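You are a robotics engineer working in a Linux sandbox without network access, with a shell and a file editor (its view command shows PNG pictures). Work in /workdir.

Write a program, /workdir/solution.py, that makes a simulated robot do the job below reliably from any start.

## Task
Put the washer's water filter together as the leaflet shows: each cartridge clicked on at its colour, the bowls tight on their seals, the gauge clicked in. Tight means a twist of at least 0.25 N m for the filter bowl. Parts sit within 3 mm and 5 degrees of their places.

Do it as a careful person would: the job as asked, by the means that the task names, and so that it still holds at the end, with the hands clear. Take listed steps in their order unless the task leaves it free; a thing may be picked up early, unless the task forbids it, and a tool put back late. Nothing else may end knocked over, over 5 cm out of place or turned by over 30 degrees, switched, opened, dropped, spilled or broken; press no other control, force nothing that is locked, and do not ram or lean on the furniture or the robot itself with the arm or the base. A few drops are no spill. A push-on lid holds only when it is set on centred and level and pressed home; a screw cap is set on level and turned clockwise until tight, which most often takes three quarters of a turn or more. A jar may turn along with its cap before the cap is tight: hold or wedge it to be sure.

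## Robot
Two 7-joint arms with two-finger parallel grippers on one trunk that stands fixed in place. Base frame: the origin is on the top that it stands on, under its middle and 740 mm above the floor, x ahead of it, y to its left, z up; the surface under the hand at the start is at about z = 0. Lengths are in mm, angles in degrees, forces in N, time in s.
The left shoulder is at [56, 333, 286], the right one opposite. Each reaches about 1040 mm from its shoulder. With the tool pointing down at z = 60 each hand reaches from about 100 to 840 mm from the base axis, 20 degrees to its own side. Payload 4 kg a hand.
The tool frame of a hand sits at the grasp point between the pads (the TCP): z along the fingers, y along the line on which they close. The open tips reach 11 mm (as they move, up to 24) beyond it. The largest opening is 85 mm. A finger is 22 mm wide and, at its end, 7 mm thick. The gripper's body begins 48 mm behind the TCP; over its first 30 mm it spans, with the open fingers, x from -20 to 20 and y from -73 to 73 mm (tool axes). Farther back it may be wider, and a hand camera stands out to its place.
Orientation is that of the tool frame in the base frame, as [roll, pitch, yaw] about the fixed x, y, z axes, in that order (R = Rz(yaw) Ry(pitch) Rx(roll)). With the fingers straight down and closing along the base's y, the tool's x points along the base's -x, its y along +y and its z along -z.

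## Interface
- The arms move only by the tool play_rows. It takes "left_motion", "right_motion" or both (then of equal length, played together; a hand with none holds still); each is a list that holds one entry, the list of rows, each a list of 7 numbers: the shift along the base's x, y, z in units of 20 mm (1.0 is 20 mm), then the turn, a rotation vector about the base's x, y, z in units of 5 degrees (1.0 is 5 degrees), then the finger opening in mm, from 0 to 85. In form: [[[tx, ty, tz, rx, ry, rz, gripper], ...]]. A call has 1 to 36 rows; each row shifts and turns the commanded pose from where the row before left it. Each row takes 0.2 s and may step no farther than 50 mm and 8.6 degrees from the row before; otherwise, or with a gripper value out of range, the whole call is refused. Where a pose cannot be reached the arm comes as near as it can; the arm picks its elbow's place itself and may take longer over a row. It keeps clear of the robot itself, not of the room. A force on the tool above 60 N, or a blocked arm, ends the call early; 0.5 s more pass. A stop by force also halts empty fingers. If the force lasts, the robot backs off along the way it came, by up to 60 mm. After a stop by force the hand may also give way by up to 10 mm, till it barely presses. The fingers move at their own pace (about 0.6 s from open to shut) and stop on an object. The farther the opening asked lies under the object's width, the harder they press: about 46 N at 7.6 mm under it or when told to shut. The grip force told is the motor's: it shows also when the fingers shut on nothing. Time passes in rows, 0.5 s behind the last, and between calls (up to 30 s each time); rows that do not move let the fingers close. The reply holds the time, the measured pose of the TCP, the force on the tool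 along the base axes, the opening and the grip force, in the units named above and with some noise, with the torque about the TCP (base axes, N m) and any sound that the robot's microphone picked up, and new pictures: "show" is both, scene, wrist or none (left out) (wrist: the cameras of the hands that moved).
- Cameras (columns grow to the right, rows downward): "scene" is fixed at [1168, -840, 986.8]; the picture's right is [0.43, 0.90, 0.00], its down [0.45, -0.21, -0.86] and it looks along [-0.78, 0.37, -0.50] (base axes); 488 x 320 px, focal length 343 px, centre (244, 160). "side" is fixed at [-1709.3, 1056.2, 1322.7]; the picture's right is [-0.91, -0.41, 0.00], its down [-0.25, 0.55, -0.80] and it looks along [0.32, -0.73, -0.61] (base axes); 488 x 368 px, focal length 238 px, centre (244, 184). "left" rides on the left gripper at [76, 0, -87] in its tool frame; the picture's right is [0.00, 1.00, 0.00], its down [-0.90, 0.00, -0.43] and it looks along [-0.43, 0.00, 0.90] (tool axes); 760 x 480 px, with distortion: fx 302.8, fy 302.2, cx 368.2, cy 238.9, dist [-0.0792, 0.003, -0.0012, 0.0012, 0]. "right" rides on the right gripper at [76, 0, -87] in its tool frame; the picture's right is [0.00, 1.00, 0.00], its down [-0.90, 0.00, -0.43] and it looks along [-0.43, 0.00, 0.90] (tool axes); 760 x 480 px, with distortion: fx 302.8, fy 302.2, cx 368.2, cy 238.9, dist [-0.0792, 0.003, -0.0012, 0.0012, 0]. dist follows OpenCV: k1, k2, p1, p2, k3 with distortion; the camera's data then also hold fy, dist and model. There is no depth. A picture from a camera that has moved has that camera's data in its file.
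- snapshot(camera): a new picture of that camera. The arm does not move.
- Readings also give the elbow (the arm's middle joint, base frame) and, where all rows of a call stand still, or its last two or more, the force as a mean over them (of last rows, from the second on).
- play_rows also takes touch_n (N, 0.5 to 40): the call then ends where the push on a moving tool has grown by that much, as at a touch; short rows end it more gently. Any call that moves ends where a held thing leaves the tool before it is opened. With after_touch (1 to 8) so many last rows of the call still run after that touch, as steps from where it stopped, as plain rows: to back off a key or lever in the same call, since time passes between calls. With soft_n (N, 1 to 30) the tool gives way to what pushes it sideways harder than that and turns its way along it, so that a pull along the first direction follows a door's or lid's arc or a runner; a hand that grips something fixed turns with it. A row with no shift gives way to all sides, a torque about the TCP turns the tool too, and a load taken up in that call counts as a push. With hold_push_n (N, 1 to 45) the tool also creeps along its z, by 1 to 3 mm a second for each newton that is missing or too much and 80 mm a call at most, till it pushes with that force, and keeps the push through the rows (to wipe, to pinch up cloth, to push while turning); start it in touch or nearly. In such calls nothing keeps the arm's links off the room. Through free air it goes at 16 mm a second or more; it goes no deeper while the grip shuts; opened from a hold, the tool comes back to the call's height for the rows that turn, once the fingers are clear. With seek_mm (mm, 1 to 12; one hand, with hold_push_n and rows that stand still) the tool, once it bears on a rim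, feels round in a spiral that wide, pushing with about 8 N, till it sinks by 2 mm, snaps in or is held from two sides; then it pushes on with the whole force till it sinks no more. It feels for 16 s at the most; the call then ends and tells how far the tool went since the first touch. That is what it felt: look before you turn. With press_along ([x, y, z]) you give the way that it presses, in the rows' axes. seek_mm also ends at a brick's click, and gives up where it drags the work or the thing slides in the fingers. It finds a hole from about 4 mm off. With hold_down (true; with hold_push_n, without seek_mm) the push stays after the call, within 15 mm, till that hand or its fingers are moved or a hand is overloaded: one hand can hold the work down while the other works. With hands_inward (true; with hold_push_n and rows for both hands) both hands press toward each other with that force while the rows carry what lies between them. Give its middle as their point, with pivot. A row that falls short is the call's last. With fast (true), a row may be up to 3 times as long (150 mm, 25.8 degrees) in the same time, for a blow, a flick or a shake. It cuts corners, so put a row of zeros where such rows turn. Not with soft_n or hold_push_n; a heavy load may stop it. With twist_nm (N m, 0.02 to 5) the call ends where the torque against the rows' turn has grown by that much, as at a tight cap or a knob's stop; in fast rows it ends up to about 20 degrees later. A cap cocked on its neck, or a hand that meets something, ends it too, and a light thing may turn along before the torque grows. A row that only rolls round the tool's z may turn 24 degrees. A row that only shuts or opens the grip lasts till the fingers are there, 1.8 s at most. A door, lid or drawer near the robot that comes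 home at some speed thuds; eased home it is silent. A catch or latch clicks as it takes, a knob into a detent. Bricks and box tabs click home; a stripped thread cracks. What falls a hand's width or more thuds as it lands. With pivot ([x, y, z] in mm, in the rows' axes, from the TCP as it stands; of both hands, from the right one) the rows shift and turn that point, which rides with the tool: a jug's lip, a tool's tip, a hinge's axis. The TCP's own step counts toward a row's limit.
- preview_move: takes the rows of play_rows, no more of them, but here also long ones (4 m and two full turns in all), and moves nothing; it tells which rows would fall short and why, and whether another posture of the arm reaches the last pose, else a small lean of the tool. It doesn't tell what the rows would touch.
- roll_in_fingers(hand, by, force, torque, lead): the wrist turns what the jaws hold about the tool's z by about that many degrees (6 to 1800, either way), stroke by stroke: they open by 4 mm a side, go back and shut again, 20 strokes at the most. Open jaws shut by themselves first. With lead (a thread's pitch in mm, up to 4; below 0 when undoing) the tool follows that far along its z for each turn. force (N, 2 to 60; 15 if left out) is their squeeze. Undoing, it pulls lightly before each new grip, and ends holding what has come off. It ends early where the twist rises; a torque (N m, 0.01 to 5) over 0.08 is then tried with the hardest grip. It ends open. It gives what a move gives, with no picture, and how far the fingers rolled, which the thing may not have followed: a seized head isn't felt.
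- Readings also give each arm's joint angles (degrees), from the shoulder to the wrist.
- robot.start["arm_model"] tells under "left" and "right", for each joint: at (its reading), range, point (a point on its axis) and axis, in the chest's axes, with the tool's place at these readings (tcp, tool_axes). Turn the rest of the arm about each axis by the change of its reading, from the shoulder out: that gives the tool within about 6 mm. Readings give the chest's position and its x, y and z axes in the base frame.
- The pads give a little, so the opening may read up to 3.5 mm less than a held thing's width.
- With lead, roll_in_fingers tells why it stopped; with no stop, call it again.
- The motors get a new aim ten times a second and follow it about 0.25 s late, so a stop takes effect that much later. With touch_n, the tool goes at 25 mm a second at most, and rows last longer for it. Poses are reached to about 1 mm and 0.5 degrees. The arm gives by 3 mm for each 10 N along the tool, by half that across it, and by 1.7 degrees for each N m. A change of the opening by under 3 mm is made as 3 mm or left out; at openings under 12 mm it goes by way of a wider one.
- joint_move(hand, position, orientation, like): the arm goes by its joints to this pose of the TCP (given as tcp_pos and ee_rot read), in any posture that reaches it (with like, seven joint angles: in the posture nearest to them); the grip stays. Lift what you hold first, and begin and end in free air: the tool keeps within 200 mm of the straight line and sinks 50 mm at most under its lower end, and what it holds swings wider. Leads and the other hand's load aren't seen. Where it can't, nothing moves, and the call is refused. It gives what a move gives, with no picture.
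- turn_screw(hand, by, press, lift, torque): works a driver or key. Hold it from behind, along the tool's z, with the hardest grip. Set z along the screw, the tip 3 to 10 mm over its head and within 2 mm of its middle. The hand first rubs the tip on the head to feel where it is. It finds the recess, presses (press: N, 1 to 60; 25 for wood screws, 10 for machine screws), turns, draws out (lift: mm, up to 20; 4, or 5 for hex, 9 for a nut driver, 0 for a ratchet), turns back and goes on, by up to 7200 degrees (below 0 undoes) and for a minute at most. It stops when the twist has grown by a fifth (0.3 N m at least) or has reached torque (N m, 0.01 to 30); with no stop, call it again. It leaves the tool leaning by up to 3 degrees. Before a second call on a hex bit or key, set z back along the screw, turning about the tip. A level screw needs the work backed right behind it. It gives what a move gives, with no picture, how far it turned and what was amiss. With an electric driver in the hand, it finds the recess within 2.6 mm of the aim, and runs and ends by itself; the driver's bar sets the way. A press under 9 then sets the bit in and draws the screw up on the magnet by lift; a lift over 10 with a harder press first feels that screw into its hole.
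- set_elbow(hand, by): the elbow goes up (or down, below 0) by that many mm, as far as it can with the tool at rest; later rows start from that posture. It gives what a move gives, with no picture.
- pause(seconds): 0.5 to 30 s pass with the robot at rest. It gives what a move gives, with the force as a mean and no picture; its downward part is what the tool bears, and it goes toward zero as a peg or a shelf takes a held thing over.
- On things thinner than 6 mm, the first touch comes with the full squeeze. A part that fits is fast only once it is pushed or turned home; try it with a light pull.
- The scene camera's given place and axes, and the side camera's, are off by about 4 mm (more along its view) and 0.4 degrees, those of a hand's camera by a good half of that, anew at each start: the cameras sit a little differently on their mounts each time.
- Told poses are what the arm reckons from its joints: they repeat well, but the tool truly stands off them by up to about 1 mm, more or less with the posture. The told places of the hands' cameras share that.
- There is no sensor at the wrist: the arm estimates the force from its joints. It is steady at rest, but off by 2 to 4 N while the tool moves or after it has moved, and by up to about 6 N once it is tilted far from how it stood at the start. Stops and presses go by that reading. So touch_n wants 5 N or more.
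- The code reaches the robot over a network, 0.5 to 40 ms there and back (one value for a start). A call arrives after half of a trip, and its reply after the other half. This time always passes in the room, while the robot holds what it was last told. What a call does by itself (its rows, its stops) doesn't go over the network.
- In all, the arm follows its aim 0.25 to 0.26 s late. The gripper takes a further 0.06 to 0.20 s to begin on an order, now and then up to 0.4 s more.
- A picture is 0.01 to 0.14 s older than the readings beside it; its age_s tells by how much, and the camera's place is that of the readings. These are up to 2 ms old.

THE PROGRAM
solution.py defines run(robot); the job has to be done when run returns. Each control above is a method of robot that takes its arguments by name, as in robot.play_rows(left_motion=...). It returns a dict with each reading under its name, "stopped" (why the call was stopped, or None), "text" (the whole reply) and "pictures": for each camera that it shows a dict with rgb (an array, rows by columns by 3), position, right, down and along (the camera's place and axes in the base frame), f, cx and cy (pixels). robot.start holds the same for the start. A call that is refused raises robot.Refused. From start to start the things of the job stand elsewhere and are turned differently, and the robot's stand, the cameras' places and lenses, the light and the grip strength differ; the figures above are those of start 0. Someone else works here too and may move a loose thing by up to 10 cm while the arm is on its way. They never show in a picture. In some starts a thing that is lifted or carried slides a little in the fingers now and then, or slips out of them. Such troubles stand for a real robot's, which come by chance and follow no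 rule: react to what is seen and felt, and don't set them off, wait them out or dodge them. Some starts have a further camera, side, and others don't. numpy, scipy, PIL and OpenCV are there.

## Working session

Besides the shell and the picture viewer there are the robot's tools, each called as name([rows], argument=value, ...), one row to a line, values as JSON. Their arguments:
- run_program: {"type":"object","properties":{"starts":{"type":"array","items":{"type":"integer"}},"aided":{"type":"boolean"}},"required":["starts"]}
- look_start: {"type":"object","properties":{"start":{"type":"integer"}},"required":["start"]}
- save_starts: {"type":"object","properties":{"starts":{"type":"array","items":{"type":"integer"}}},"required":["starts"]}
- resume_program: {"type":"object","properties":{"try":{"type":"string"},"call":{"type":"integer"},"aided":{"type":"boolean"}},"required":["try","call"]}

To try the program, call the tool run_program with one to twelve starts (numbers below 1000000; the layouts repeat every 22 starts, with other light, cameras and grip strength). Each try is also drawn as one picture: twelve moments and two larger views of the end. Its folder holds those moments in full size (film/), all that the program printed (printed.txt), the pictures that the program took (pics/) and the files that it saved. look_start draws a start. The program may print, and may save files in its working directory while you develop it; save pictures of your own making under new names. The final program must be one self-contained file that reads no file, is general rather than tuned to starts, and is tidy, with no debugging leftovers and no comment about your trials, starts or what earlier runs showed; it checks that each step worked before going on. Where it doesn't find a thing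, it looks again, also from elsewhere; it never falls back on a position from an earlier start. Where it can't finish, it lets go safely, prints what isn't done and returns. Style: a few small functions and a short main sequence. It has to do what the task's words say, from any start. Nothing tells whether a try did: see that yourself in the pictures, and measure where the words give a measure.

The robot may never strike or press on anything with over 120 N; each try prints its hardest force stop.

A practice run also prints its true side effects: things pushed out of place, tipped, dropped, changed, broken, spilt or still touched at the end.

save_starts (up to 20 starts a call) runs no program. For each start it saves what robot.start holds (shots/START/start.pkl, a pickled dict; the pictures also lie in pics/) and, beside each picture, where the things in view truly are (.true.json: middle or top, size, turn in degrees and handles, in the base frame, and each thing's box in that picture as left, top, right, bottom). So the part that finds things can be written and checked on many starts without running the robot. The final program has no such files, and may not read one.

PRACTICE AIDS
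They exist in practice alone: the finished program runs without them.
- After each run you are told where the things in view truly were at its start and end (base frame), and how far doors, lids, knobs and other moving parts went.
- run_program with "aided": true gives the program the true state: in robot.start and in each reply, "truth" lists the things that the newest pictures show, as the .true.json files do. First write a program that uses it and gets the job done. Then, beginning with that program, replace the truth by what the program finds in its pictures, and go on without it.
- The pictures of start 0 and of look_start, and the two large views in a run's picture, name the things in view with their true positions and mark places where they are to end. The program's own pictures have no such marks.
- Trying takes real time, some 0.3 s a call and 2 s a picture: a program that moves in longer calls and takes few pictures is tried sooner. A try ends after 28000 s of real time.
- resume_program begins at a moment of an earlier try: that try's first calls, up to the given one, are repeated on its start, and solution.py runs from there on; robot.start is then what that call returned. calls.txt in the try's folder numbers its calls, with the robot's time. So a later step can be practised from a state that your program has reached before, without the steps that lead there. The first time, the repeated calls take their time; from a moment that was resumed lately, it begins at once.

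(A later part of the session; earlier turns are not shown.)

View /workdir/tmp/o.png

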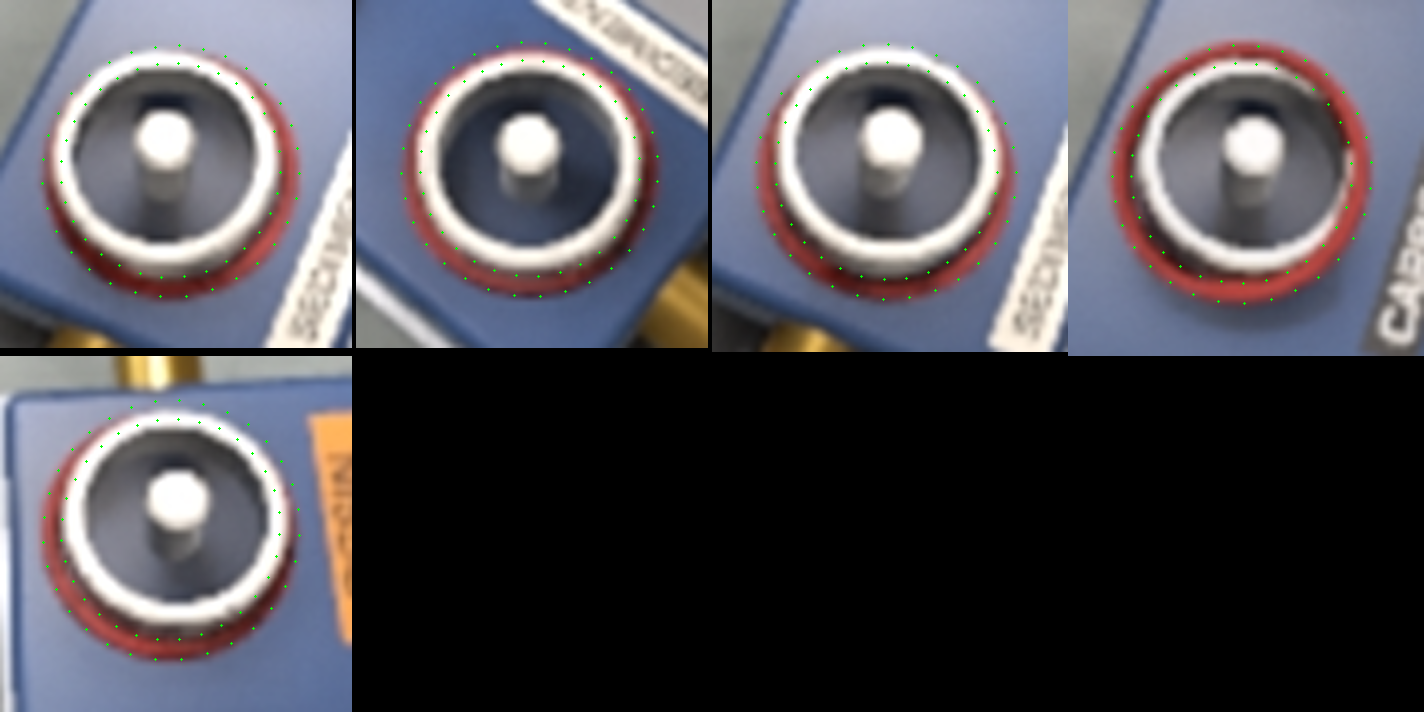

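```bash
cd /workdir && ls && wc -l src/*.py && cat dev.sh && ls runs | tail -30
```

```text
dev.sh
exp
pics
runs
shots
solution.py
src
start0
tmp
  124 src/a_head.py
  153 src/b_shapes.py
  132 src/c_views.py
  191 src/d_search.py
  145 src/e_arm.py
  179 src/f_motion.py
  121 src/g_plan.py
  167 src/h_scene.py
  106 src/i_steps.py
  292 src/j_main.py
 1610 total
#!/bin/sh
cat src/*.py exp/dev.py > solution.py && python3 -c "import solution"
007_start25
008_start25
009_start25
010_start25
011_start3
012_start0
012_start1
012_start10
012_start2
012_start4
012_start5
012_start6
012_start7
012_start8
012_start9
013_start10
013_start22
013_start26
013_start29
013_start30
013_start6
014_start29
015_start29
016_start0
017_start0
018_start25
018_start3
018_start9
019_start22
020_start22
```

```bash
cd /workdir && cat src/a_head.py src/b_shapes.py src/c_views.py
```

```text
"""Assemble the water filter: seals, cartridges, bowls and gauge, in the leaflet's order.

Lengths are in mm and angles in degrees, all in the robot's base frame unless said otherwise.
"""
from contextlib import suppress
from copy import copy
from dataclasses import dataclass, replace
from itertools import chain, product

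import cv2
import numpy as np
from scipy import ndimage
from scipy.sparse.csgraph import dijkstra
from scipy.spatial.distance import cdist
from scipy.spatial.transform import Rotation

X, Y, UP = np.eye(3)


class Setback(Exception):
    """A step did not work; the scene has to be looked at again."""


# ---------------------------------------------------------------- geometry

def norm(v):
    return np.linalg.norm(v, axis=-1)


def unit(v):
    v = np.asarray(v, float)
    return v / np.maximum(norm(v), 1e-9)[..., None]


def dot(a, b):
    return np.einsum("...i,...i", a, b)


def apply(turns, v):
    return np.einsum("...ij,...j->...i", turns, v)


def flipped(turns):
    return np.swapaxes(turns, -1, -2)


def turn(axis, degrees):
    """Rotation matrices about one axis, for any array of angles."""
    cross = np.cross(np.eye(3), axis)
    angle = np.radians(degrees)[..., None, None]
    return np.eye(3) + np.sin(angle) * cross + (1 - np.cos(angle)) * (cross @ cross)


def rotvec(turns):
    return Rotation.from_matrix(turns.reshape(-1, 3, 3)).as_rotvec(degrees=True).reshape(turns.shape[:-1])


def from_rotvec(v):
    return Rotation.from_rotvec(v, degrees=True).as_matrix()


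def frame(z, y):
    """Frames with the given z axis and a y axis as near to the given one as can be."""
    z, y = np.broadcast_arrays(unit(z), y)
    x = unit(np.cross(y, z))
    return np.stack([x, np.cross(z, x), z], -1)


def frame_about(z):
    return frame(z, Y if abs(z[1]) < 0.8 else X)


def heading(degrees):
    return turn(UP, degrees) @ X


def angle_between(a, b):
    return np.degrees(np.arccos(np.clip(dot(unit(a), unit(b)), -1, 1)))


@dataclass
class Box:
    centre: np.ndarray
    axes: np.ndarray
    half: tuple

    def distance(self, points):
        out = np.abs((points - self.centre) @ self.axes) - self.half
        return norm(np.maximum(out, 0)) + np.minimum(out.max(-1), 0)


@dataclass
class Cylinder:
    centre: np.ndarray
    axis: np.ndarray
    radius: float
    half: float

    def distance(self, points):
        offset = points - self.centre
        along = offset @ self.axis
        side = np.sqrt(np.maximum(dot(offset, offset) - along ** 2, 0)) - self.radius
        end = np.abs(along) - self.half
        return np.hypot(np.maximum(side, 0), np.maximum(end, 0)) + np.minimum(np.maximum(side, end), 0)


@dataclass
class Rod:
    start: np.ndarray
    end: np.ndarray
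    radius: float

    def distance(self, points):
        span, offset = self.end - self.start, points - self.start
        share = np.clip(offset @ span / (span @ span), 0, 1)
        return norm(offset - share[..., None] * span) - self.radius


def clearance(points, radii, solids):
    """Least gap between a set of balls (last but one axis) and the solids or the table."""
    gap = points[..., 2]
    for solid in solids:
        gap = np.minimum(gap, solid.distance(points))
    return (gap - radii).min(-1)


# ---------------------------------------------------------------- the things, each in its own frame
# A part's z axis points up when it is fitted. The head's origin lies on the table under its middle neck.

CARTRIDGES = ("sediment", "carbon", "resin")
SIZES = {"ring": (27.5, 2), "bowl": (27, 45), "gauge": (19, 16.5), **dict.fromkeys(CARTRIDGES, (16, 39))}
NECKS = np.array([[-85.0, 0, 0], [0, 0, 0], [85, 0, 0]])
PORT = np.array([-42.5, -75, 0])
LABEL = np.array([0, -40, 36.0])
BLOCK_TOP, NECK_TOP, SPIGOT_TOP, PORT_TOP = 36, 52, 60, 24
PAGE = turn(Y, -60)

# Weights on log RGB that make a material brighter than what is around it; ANY takes every contrast.
RED, YELLOW, BLUE, LIGHT, ANY = np.array([[1, -1.6, 0.6], [0.3, 0.7, -1], [-1, 0, 1], [0.6, 0.3, 0.1], [0, 0, 0]])


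@dataclass(eq=False)
class Thing:
    kind: str
    centre: np.ndarray
    axes: np.ndarray
    match: float = 0
    directed: bool = False

    @property
    def axis(self):
        return self.axes[:, 2]

    @property
    def foot(self):
        """The middle of the end that goes onto the head."""
        return self.centre - SIZES[self.kind][1] * self.axis

    @property
    def lowest(self):
        radius, half = SIZES[self.kind]
        rims = [(4.8, -half), (radius, 1), (radius, 16)] if self.kind == "gauge" else [(radius, -half), (radius, half)]
        return self.centre[2] + min(along * self.axis[2] - out * norm(self.axis[:2]) for out, along in rims)

    def at(self, points):
        return self.centre + points @ self.axes.T

    def moved(self, shift, swing):
        return replace(self, centre=self.centre + shift, axes=from_rotvec(swing) @ self.axes)

    def reversed(self):
        return replace(self, axes=self.axes * [1, -1, -1])

    def box(self, centre, half):
        return Box(self.at(np.array(centre, float)), self.axes, half)

    def solid(self, give=0):
        return Cylinder(self.centre, self.axis, *np.subtract(SIZES[self.kind], give))

    def balls(self):
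        radius, half = SIZES[self.kind]
        if self.kind == "ring":
            return np.c_[self.at(25 * spokes(12)), np.full(12, 6)]
        return np.c_[self.at(np.linspace(-1, 1, 4)[:, None] * (half - radius / 2) * UP), np.full(4, radius + 3)]


def spokes(count):
    return heading(np.arange(count) * 360 / count)


def lattice(xs, ys, zs):
    return np.array(list(product(xs, ys, zs)), float)


def edge(points, outward, along, tone, keep=slice(None)):
    """Rows of point, outward direction, tangent and tone that describe a visible edge."""
    return np.hstack(np.broadcast_arrays(points, outward, along, tone))[keep]


def circle(centre, radius, tone, count=24, keep=slice(None)):
    out = spokes(count)
    return edge(centre + radius * out, out, np.cross(UP, out), tone, keep)


def rectangle(centre, half_x, half_y, tone, spacing=12):
    sides = []
    for out, along, reach, span in ((X, Y, half_x, half_y), (Y, X, half_y, half_x)):
        steps = np.linspace(-0.85, 0.85, max(int(2 * span / spacing), 2))[:, None] * span * along
        sides += [edge(centre + sign * reach * out + steps, sign * out, along, tone) for sign in (1, -1)]
    return np.vstack(sides)


def silhouette(eye, radius, low, high, tone, ends):
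    """The outline of a cylinder about the z axis as seen from the eye; ends tells how far each rim is rounded."""
    edges, out, away = [np.empty((0, 12))], spokes(28), np.hypot(*eye[:2])
    if away > radius:
        heights = np.linspace(low + 2 + ends.get(-1, 0), high - 2 - ends.get(1, 0), int((high - low) / 6) + 2)[:, None] * UP
        for side in heading(np.degrees(np.arctan2(eye[1], eye[0]) + np.arccos(radius / away) * np.array([1, -1]))):
            edges.append(edge(radius * side + heights, side, UP, tone))
    for end, fillet in ends.items():
        core = (radius - fillet) * out + ((high if end > 0 else low) - end * fillet) * UP
        side = unit(np.cross(np.cross(UP, out), eye - core))
        side *= np.sign(dot(side, out))[:, None]
        edges.append(edge(core + fillet * side, side, np.cross(UP, out), tone, end * side[:, 2] > 0))
    return np.vstack(edges)


def head_outline(eye):
    edges = [circle(PORT + PORT_TOP * UP, 5.8, -LIGHT, 12), rectangle(np.array([0, -29.5, 3]), 135, 70, ANY, 20)]
    edges[1] = edges[1][edges[1][:, 1] < -75]
    block = rectangle(np.array([0, -8.0, BLOCK_TOP]), 120, 41, BLUE, 16)
    edges.append(block[(dot(eye - block[:, :3], block[:, 3:6]) < 0) & (block[:, 1] < -20)])
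    for neck in NECKS:
        far = spokes(20) @ unit((eye - neck) * [1, 1, 0]) < -0.1
        edges += [rectangle(neck + LABEL, 26, 6, -BLUE, 8), circle(neck + 51 * UP, 22.7, LIGHT, 20, far),
                  circle(neck + 51 * UP, 19, -LIGHT, 20)]
    return np.vstack(edges)


def outline(kind, eye):
    """The edges by which a thing is measured, as seen from the eye."""
    if kind == "head":
        return head_outline(eye)
    if kind == "leaflet":
        page = rectangle(np.array([152.0, 0, 0]), 146, 209, ANY, 12)
        return (page[page[:, 0] < 150].reshape(-1, 4, 3) @ PAGE.T * [[1], [1], [1], [0]]).reshape(-1, 12)
    if kind == "ring":
        out = spokes(32)
        across = unit(np.cross(np.cross(UP, out), eye - 25.5 * out))
        return np.vstack([edge(25.5 * out + 2 * side, side, np.cross(UP, out), RED) for side in (across, -across)])
    if kind == "bowl":
        return np.vstack([silhouette(eye, 27.3, -45, -29.5, BLUE, {-1: 0, 1: 0}), silhouette(eye, 26.5, -29, 45, -LIGHT, {1: 5.5})])
    if kind == "gauge":
        dial = circle(16.5 * UP, 17.3, LIGHT, keep=slice(24 * (eye[2] > 0.2 * norm(eye))))
        stem = silhouette(eye, 4.8, -16.5, -3, YELLOW, {-1: 0})
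        return np.vstack([silhouette(eye, 19.3, 1, 16, ANY, {-1: 0, 1: 1}), dial, stem[:len(stem) * (eye[2] < 0.4 * norm(eye))]])
    return silhouette(eye, 16.3, -38.7, 38.7, {"sediment": ANY, "carbon": -LIGHT, "resin": YELLOW}[kind], {-1: 1.5, 1: 1.5})


def head_solids(head):
    necks = [Cylinder(head.at(neck), UP, radius, top) for neck in NECKS for radius, top in ((22.7, NECK_TOP), (6, SPIGOT_TOP))]
    return necks + [head.box((0, -8, 0), (120, 41, BLOCK_TOP)), head.box((0, -29.5, 0), (135, 70, 4)),
                    head.box((0, 0, 0), (138, 11, 30)), head.box(PORT, (11, 11, PORT_TOP))]


def leaflet_solids(leaflet):
    page = Box(leaflet.at(PAGE @ [150, 0, -20]), leaflet.axes @ PAGE, (155, 216, 20))
    return [page, leaflet.box((142, 0, 70), (57, 216, 70))]


def span(low, high):
    return Box(np.add(low, high) / 2, np.eye(3), np.subtract(high, low) / 2)


def ironing_solids(table_side):
    """The ironing board and its iron, which stand just beyond the table's left side."""
    return [span((-800, table_side + 8, -100), (370, 1100, 140)), span((40, table_side + 55, 0), (245, 1100, 295))]


# ---------------------------------------------------------------- measuring in pictures

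class View:
    """A picture of a hand camera. mount is that camera's error (shift and turn), shared by its pictures."""

    def __init__(self, picture, mount, hand):
        self.lens, self.mount, self.screens = picture, mount, []
        u, _, v = np.linalg.svd([picture["right"], picture["down"], picture["along"]])
        self.told_axes = (u @ v).T
        self.tones = np.log(cv2.GaussianBlur(np.float32(picture["rgb"]), (0, 0), 0.7) + 4)
        self.clear = np.zeros(self.tones.shape[:2], np.float32)
        self.clear[3:-3, 3:-3] = 1
        self.clear = self.without(hand).clear

    def without(self, balls):
        """The same view with all that these balls hide left out."""
        view, shell = copy(self), unit(lattice(*[(-2, -1, 1, 2)] * 3))
        view.clear = self.clear.copy()
        for ball in balls:
            points = ball[:3] + ball[3] * shell
            if (unit(points - self.eye) @ self.axes[:, 2] > 0.25).all():
                cv2.fillConvexPoly(view.clear, cv2.convexHull(np.int32(self.project(points))), 0)
        return view

    def behind(self, solids):
        """The same view, in which these solids hide the edges that lie just behind them."""
        view = copy(self)
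        view.screens = solids
        return view

    @property
    def eye(self):
        return self.lens["position"] + self.told_axes @ self.mount[:3]

    @property
    def axes(self):
        return self.told_axes @ from_rotvec(self.mount[3:])

    def project(self, points):
        lens, local = self.lens, (points - self.eye.astype(points.dtype)) @ self.axes.astype(points.dtype)
        x, y = (np.clip(local[..., i] / np.maximum(local[..., 2], 1), -1.9, 1.9) for i in (0, 1))
        k1, k2, p1, p2, k3 = map(float, lens.get("dist", np.zeros(5)))
        r = x * x + y * y
        gain = 1 + r * (k1 + r * (k2 + r * k3))
        u = lens["f"] * (x * gain + 2 * p1 * x * y + p2 * (r + 2 * x * x)) + lens["cx"]
        v = lens.get("fy", lens["f"]) * (y * gain + p1 * (r + 2 * y * y) + 2 * p2 * x * y) + lens["cy"]
        return np.stack([np.where(local[..., 2] > 1, u, -99), v], -1)

    def look_up(self, image, points):
        return sample(image, self.project(points))


def sample(image, pixels, method=cv2.INTER_LINEAR):
    grid = np.float32(pixels).reshape(len(pixels), -1, 2)
    return cv2.remap(image, grid, None, method).reshape(pixels.shape[:-1] + image.shape[2:])


def trace(thing, view, reach):
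    """Follow a thing's outline in a picture, up to reach mm to either side.

    Gives the points in view, how each moves across its edge (pixels per mm), how far off its edge
    was found (pixels) and how distinct that is (0 to 1).
    """
    edges = outline(thing.kind, (view.eye - thing.centre) @ thing.axes)
    points, outward, along = thing.at(edges[:, :3]), edges[:, 3:6] @ thing.axes.T, edges[:, 6:9] @ thing.axes.T
    pixels = view.project(points)
    rates = (view.project(points[:, None] + 0.1 * np.eye(3)) - pixels[:, None]) / 0.1
    normal = unit(apply(flipped(rates), along)[:, ::-1] * [1, -1])
    normal *= np.sign(dot(apply(rates, normal), outward))[:, None]
    steps = np.linspace(-1, 1, 33)
    offsets = steps * np.maximum(reach * view.lens["f"] / norm(points - view.eye), 2.5)[:, None]
    inner, outer = (sample(view.tones, pixels[:, None] + (offsets + side)[..., None] * normal[:, None], cv2.INTER_CUBIC)
                    for side in (-0.8, 0.8))
    tones = edges[:, None, 9:]
    contrast = np.where(tones.any(-1), dot(inner - outer, tones), 0.6 * norm(inner - outer))
    contrast *= sample(view.clear, pixels[:, None] + offsets[..., None] * normal[:, None])
    best = (np.sqrt(np.maximum(contrast, 0)) * np.exp(-steps ** 2 / 2)).argmax(1)
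    rows, seen = np.arange(len(best)), sample(view.clear, pixels) > 0.99
    for solid in view.screens:
        seen &= solid.distance(points + np.arange(0, 30, 2)[:, None, None] * unit(view.eye - points)).min(0) > 0
    distinct = np.clip(contrast[rows, best] / 0.06 - 0.3, 0, 1)
    return points[seen], apply(rates, normal)[seen], offsets[rows, best][seen], distinct[seen]


def leverage(points, rates, pivot):
    return np.c_[rates, np.radians(np.cross(points - pivot, rates))]


def robust_step(rates, misses, weights, scale, spread, so_far):
    """Least squares that discounts outliers and keeps so_far plus the step within its spread."""
    stiffness, step = 1 / np.square(spread), np.zeros(len(so_far))
    for _ in range(6):
        trust = rates.T * weights / (1 + ((misses - rates @ step) / scale) ** 2)
        step = np.linalg.solve(trust @ rates + np.diag(stiffness), trust @ misses - stiffness * so_far)
    return step


FREE, FLAT = (10, 10, 10, 10, 10, 10), (10, 10, 1e-3, 1e-3, 1e-3, 10)


def fit(thing, views, spread=FREE, basis=np.eye(3), reaches=(6, 5, 4, 3, 2, 2, 1.5)):
    """Move a thing till its outline lies on the edges in the pictures; its match tells how much of it does."""
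    moved, basis = np.zeros(6), np.kron(np.eye(2), basis)
    for reach in reaches:
        points, rates, misses, distinct = map(np.concatenate, zip(*(trace(thing, view, reach) for view in views)))
        scale = np.maximum(0.3 * reach * norm(rates), 0.6)
        step = robust_step(leverage(points, rates, thing.centre) @ basis, misses, distinct, scale, spread, moved)
        thing, moved = thing.moved(*(basis @ step).reshape(2, 3)), moved + step
    hits = distinct * (np.abs(misses) < np.maximum(norm(rates), 1))
    return replace(thing, match=hits.sum() / max(len(hits), 24))


def calibrate(head, views, mounts):
    """Find the head's pose together with the errors of the cameras' mounts, which are corrected in place."""
    spread = np.r_[FLAT, np.tile([2, 2, 4, 0.3, 0.3, 0.3], len(mounts))]
    for mount in mounts:
        mount[:] = 0
    for reach in (7, 6, 5, 4, 3, 2, 2, 1.5, 1.5):
        rows = []
        for view in views:
            points, rates, misses, distinct = trace(head, view, reach)
            own = -leverage(points, rates, view.eye) @ np.kron(np.eye(2), view.axes)
            rows.append(np.c_[leverage(points, rates, head.centre),
                              np.hstack([own * (mount is view.mount) for mount in mounts]), misses, distinct])
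        rows = np.vstack(rows)
        step = robust_step(rows[:, :-2], *rows[:, -2:].T, 0.35 * reach, spread, np.r_[np.zeros(6), np.ravel(mounts)])
        head = head.moved(step[:3], step[3:6])
        for mount, change in zip(mounts, step[6:].reshape(-1, 6)):
            mount += change
    return fit(head, views, FLAT, reaches=(1.5,))
```

```bash
cd /workdir && cat src/j_main.py
```

```text
# ---------------------------------------------------------------- handling the parts

def pick_up(scene, part, way):
    arm, seen = scene.go(way), part
    place, tool = (way.place - part.centre) @ part.axes, part.axes.T @ way.tool
    for height in (60, 50):
        seen = fit(seen, [arm.view()], (5, 5, 1e-3, 1e-3, 1e-3, 6 if abs(part.axis[2]) < 0.9 else 1e-3))
        if seen.match < 0.35 or norm(seen.centre - part.centre) > 12:
            raise Setback(f"the {part.kind} is not where it was")
        arm.settle(seen.at(place) + height * UP, seen.axes @ tool, within=1)
    short = arm.lower(seen.at(place), touch=5 if part.kind == "ring" else 7)
    if short > (3.5 if part.kind == "ring" else 10):
        raise Setback(f"something is in the way to the {part.kind}")
    if arm.stopped:
        arm.move(arm.place + 0.8 * UP)
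    arm.grip(0)
    width = 6 if part.kind == "ring" else 2 * SIZES[part.kind][int(way.opening == 85)]
    if abs(arm.width - width) > 3.8:
        raise Setback(f"the fingers missed the {part.kind}")
    arm.hold(seen)
    if part.kind != "ring":
        arm.held = between_pads(arm.held)
    scene.loose.remove(part)
    arm.rise()
    measure_held(arm, arm.view())


def between_pads(held):
    """The pads centre a rigid part and square it up."""
    axis = held.axis * (Y if abs(held.axis[1]) > 0.7 else X + UP)
    return replace(held, centre=held.centre * (X + UP), axes=frame_about(unit(axis)))


def measure_held(arm, view):
    """A ring shifts as it is pinched. Other parts stay as they were taken unless the picture shows that they slid."""
    ring = arm.held.kind == "ring"
    spread = np.array((3, 2, 3, 6, 6, 6) if ring else (4, 0.6, 4, 0.5, 6, 0.5))
    still = 0 if ring else fit(arm.part, [view], spread / 12, arm.tool, reaches=(2, 1.5, 1.5)).match
    slid = fit(arm.part, [view], spread, arm.tool)
    if slid.match < 0.6:
        slid = refine(slid, [view], 2 * spread, 12, arm.tool)
    if slid.match > max(0.4, still + 0.15):
        arm.hold(slid)


def lined_up(scene, arm, step):
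    """The tool's pose that holds the part upright just above its seat."""
    axis = arm.part.axis
    tool = from_rotvec(unit(np.cross(axis, UP)) * angle_between(axis, UP)) @ arm.tool
    place = entry_pose(scene, step).centre - tool @ arm.held.centre
    if step.kind == "ring":
        place[2] += max(ENTRY["ring"] - lowest_point(place, tool, finger_balls(14)), 0)
    return place, tool


def bring_to_entry(scene, arm, step):
    for height in (15, 0):
        view = arm.view()
        measure_held(arm, view)
        scene.measure_head([view], arm.part)
        place, tool = lined_up(scene, arm, step)
        arm.settle(np.r_[place[:2], max(arm.place[2], place[2] + height)], tool)
        if arm.lower(place + height * UP) > 8:
            raise Setback(f"something is in the way of the {step.kind}")


def feel_in(arm, step):
    """Let the held part feel its way onto its seat; tells whether it went on."""
    arm.stay(3, hold_push_n=PUSH[step.kind], seek_mm=5, press_along=[0, 0, -1])
    step.clicked = "snap" in arm.text
    return arm.part.foot[2] < ENTRY[step.kind] - SINK[step.kind] / 2 + 1


def set_on(scene, arm, step):
    opening = 14 if step.kind == "ring" else arm.width + 10
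    scene.go(cheapest(mounts(scene, [arm], step, held_grasp(arm, opening)).values(), f"bring the {step.kind} to the head"))
    for _ in range(2):
        bring_to_entry(scene, arm, step)
        step.placed = step.kind == "ring" or feel_in(arm, step)
        if step.placed:
            arm.let_go(opening)
        arm.rise()
        if step.placed:
            return
    raise Setback(f"the {step.kind} did not go on")


def put_down(scene, arm, poses):
    """Put the held part down in the first of the poses that the arm can reach."""
    opening = min(arm.width + 10, 85)
    for pose in poses:
        for way in put_downs(scene, [arm], arm.held, pose, held_grasp(arm, opening)).values():
            scene.go(way)
            arm.settle(way.place + 40 * UP, way.tool, within=3)
            set_down(scene, arm, way.place - 4 * UP)
            return
    raise Setback(f"there is no room to put the {arm.held.kind} down")


def set_down(scene, arm, place):
    arm.lower(place)
    scene.loose.append(arm.part)
    arm.let_go(arm.width + 10)
    arm.rise()


def ways_down(scene, place, opening, step):
    """Ways to bring an upright hand down to a place at a step's seat, one for each turn of the wrist."""
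    places = np.tile(place, (len(SPINS), 1, 1))
    return find_ways(scene.arms, places, (SPINS @ DOWN)[:, None], [opening] * len(SPINS), scene.solids(step, give=4))


def ways_onto(scene, step, height, opening):
    return ways_down(scene, scene.head.at(step.spot) + height * UP, opening, step)


def centre_over(scene, way, step, height):
    """Bring the open or shut fingers to just above a height over a seat; gives that place."""
    arm = scene.go(way)
    scene.measure_head([arm.view()])
    place = scene.head.at(step.spot) + height * UP
    arm.settle(place + 40 * UP, way.tool, within=1)
    return place


def feel_top(scene, step):
    """Lower shut fingertips onto a part; gives the arm and the height that its tool has when the part is home."""
    height = SEAT_HEIGHT[step.kind] + SIZES[step.kind][1] + tip_reach(0)
    way = cheapest(ways_onto(scene, step, height, 0).values(), f"touch the {step.kind}")
    way.arm.lower(centre_over(scene, way, step, height) - 6 * UP)
    step.placed = -4 < way.arm.place[2] - height < 14
    if not step.placed:
        raise Setback(f"the {step.kind} is not on its seat")
    return way.arm, height


def press_home(scene, step):
    """Push a cartridge or the gauge down till it clicks, or with more than any click takes."""
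    arm, height = feel_top(scene, step)
    arm.stay(8, hold_push_n=45)
    if not step.clicked and "snap" not in arm.text:
        arm.move(arm.place - 4 * UP, step=0.5)
    home = arm.place[2] < height + 2.5
    arm.rise()
    if not home:
        raise Setback(f"the {step.kind} did not click home")


def free_roll(scene, step, way, sign):
    """How far the tool can roll from a way's pose, anticlockwise (1) or clockwise (-1) as seen from above."""
    arm, solids = way.arm, way.arm.foreign(scene.solids(step, give=4))
    joints = arm.chain.follow(way.hover, way.place, way.tool)[0]
    for angle in range(0, 135, 15):
        joints, miss = arm.chain.follow(joints, way.place, turn(UP, sign * (angle + 15)) @ way.tool)
        if miss > 1 or arm.chain.slack(joints) < 12 or arm.chain.clearance(joints, solids, hand_balls(way.opening)) < 4:
            return angle
    return 135


def screw_tight(scene, step):
    """Turn a bowl clockwise, stroke by stroke, with a grip that slips before the thread comes to harm."""
    height = SEAT_HEIGHT["bowl"] + SIZES["bowl"][1] + 5
    ways = sorted(ways_onto(scene, step, height, 66).values(), key=lambda way: way.cost + abs(way.hover[6]) / 8)[:8]
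    rolls = {way: (free_roll(scene, step, way, 1), free_roll(scene, step, way, -1)) for way in ways}
    for way in ways:
        way.cost -= sum(rolls[way]) / 4
    way = cheapest(ways, "turn the bowl")
    arm, back, stroke = way.arm, rolls[way][0], sum(rolls[way])
    place, squeeze = centre_over(scene, way, step, height), 3.5
    if arm.lower(place) > 5:
        raise Setback("something is in the way to the bowl")
    start = turn(UP, back) @ way.tool
    for _ in range(1700 // max(stroke, 60) + 3):
        arm.roll(back, 22)
        arm.settle(place, start)
        arm.grip(2 * SIZES["bowl"][0] - squeeze)
        if arm.width < arm.opening + 1.5:
            step.placed = False
            raise Setback("the bowl is not on its seat")
        arm.roll(-stroke, 12, hold_push_n=8, twist_nm=0.35)
        held_up, twist = arm.stopped or arm.place[2] > place[2] - stroke / 360, twist_at_rest(arm)
        if twist > 0.38:
            break
        squeeze += 1.5 * bool(held_up)
        place[2] = max(min(arm.place[2], place[2]), height - 9)
        back = (rotvec(start @ arm.tool.T)[2] + 20) % 360 - 20
    arm.rise()
    arm, height = feel_top(scene, step)
    home = arm.place[2] < height + 2.5
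    arm.rise()
    if twist <= 0.38 or not home:
        raise Setback("the bowl did not come tight on its seal")


def twist_at_rest(arm):
    """Turn on by a little, let go, and give the twist that the bowl stood."""
    arm.roll(-5, 1.7)
    arm.stay()
    loaded = arm.torque[2]
    arm.grip(66)
    arm.stay()
    return loaded - arm.torque[2]


def look_at_ring(scene, step):
    """Where a ring has come to lie, by two pictures from different sides."""
    ways = ways_onto(scene, step, SPIGOT_TOP + 30, 14).values()
    first = cheapest(ways, "look at the ring")
    second = cheapest((way for way in ways if angle_between(way.tool[:, 0], first.tool[:, 0]) > 85), "look at the ring")
    views, spread = [scene.go(way).view() for way in (first, second)], np.array([4, 4, 6, 10, 10, 1e-3])
    scene.measure_head(views)
    return refine(fit(step.seat(scene.head, 4), views, spread), views, spread, 8)


def nudge_ring(scene, step, ring):
    """Push the low side of a ring that hangs on its neck towards the neck, so that the high side slips off."""
    out = unit(ring.axis * (X + Y))
    place = (ring.centre + 44 * out) * (X + Y) + (BLOCK_TOP + 1.5 + tip_reach(0)) * UP
    way = cheapest(ways_down(scene, place, 0, step).values(), "nudge the ring")
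    arm = scene.go(way)
    arm.settle(place + 15 * UP, way.tool)
    if arm.lower(place, touch=5) < 3:
        arm.move(place - 16 * out, step=1, touch_n=5)
        arm.move(arm.place + 4 * out)
    arm.rise()


def seat_ring(scene, step):
    for _ in range(4):
        ring, seat = look_at_ring(scene, step), step.seat(scene.head)
        step.placed = ring.match > 0.4 and stands_on(ring, seat)
        if not step.placed:
            break
        if norm(ring.centre - seat.centre) < 3.5 and angle_between(ring.axis, UP) < 8:
            return
        nudge_ring(scene, step, ring)
    raise Setback("the ring is not on its seat")


# ---------------------------------------------------------------- the job

def fit_next_part(scene):
    step = next((step for step in scene.open_steps() if step.placed), None)
    if step is None:
        if scene.open_steps()[0].kind in CARTRIDGES:
            find_holes(scene)
        part, way, step = choose(scene)
        pick_up(scene, part, way)
        if isinstance(step, Thing):
            return put_down(scene, way.arm, chain([step], resting_poses(scene, part)))
        set_on(scene, way.arm, step)
    {"ring": seat_ring, "bowl": screw_tight}.get(step.kind, press_home)(scene, step)
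    step.done = True


def clear_hands(scene):
    """After a setback: let go of what is fixed, go up, and put down what is still held."""
    for arm in scene.arms:
        if not arm.held and arm.opening + 1 < arm.width:
            arm.let_go(arm.width + 10)
        arm.rise()
        if arm.held:
            put_down(scene, arm, resting_poses(scene, arm.held))


def withdraw(scene):
    for arm in scene.arms:
        with suppress(Setback):
            clear_hands(scene)
        with suppress(Setback):
            if arm.held:
                set_down(scene, arm, arm.place - arm.part.lowest * UP)
            if not arm.parked:
                scene.park(arm)


def run(robot):
    scene = Scene(robot)
    for _ in range(12):
        try:
            clear_hands(scene)
            scene.survey()
            while scene.open_steps():
                fit_next_part(scene)
            break
        except Exception as setback:
            print("Setback:", setback)
    withdraw(scene)
    missing = [step.kind for phase in scene.phases for step in phase if not step.done] if scene.phases else ["everything"]
    print("Not done: " + ", ".join(missing) if missing else "The filter is assembled.")
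```

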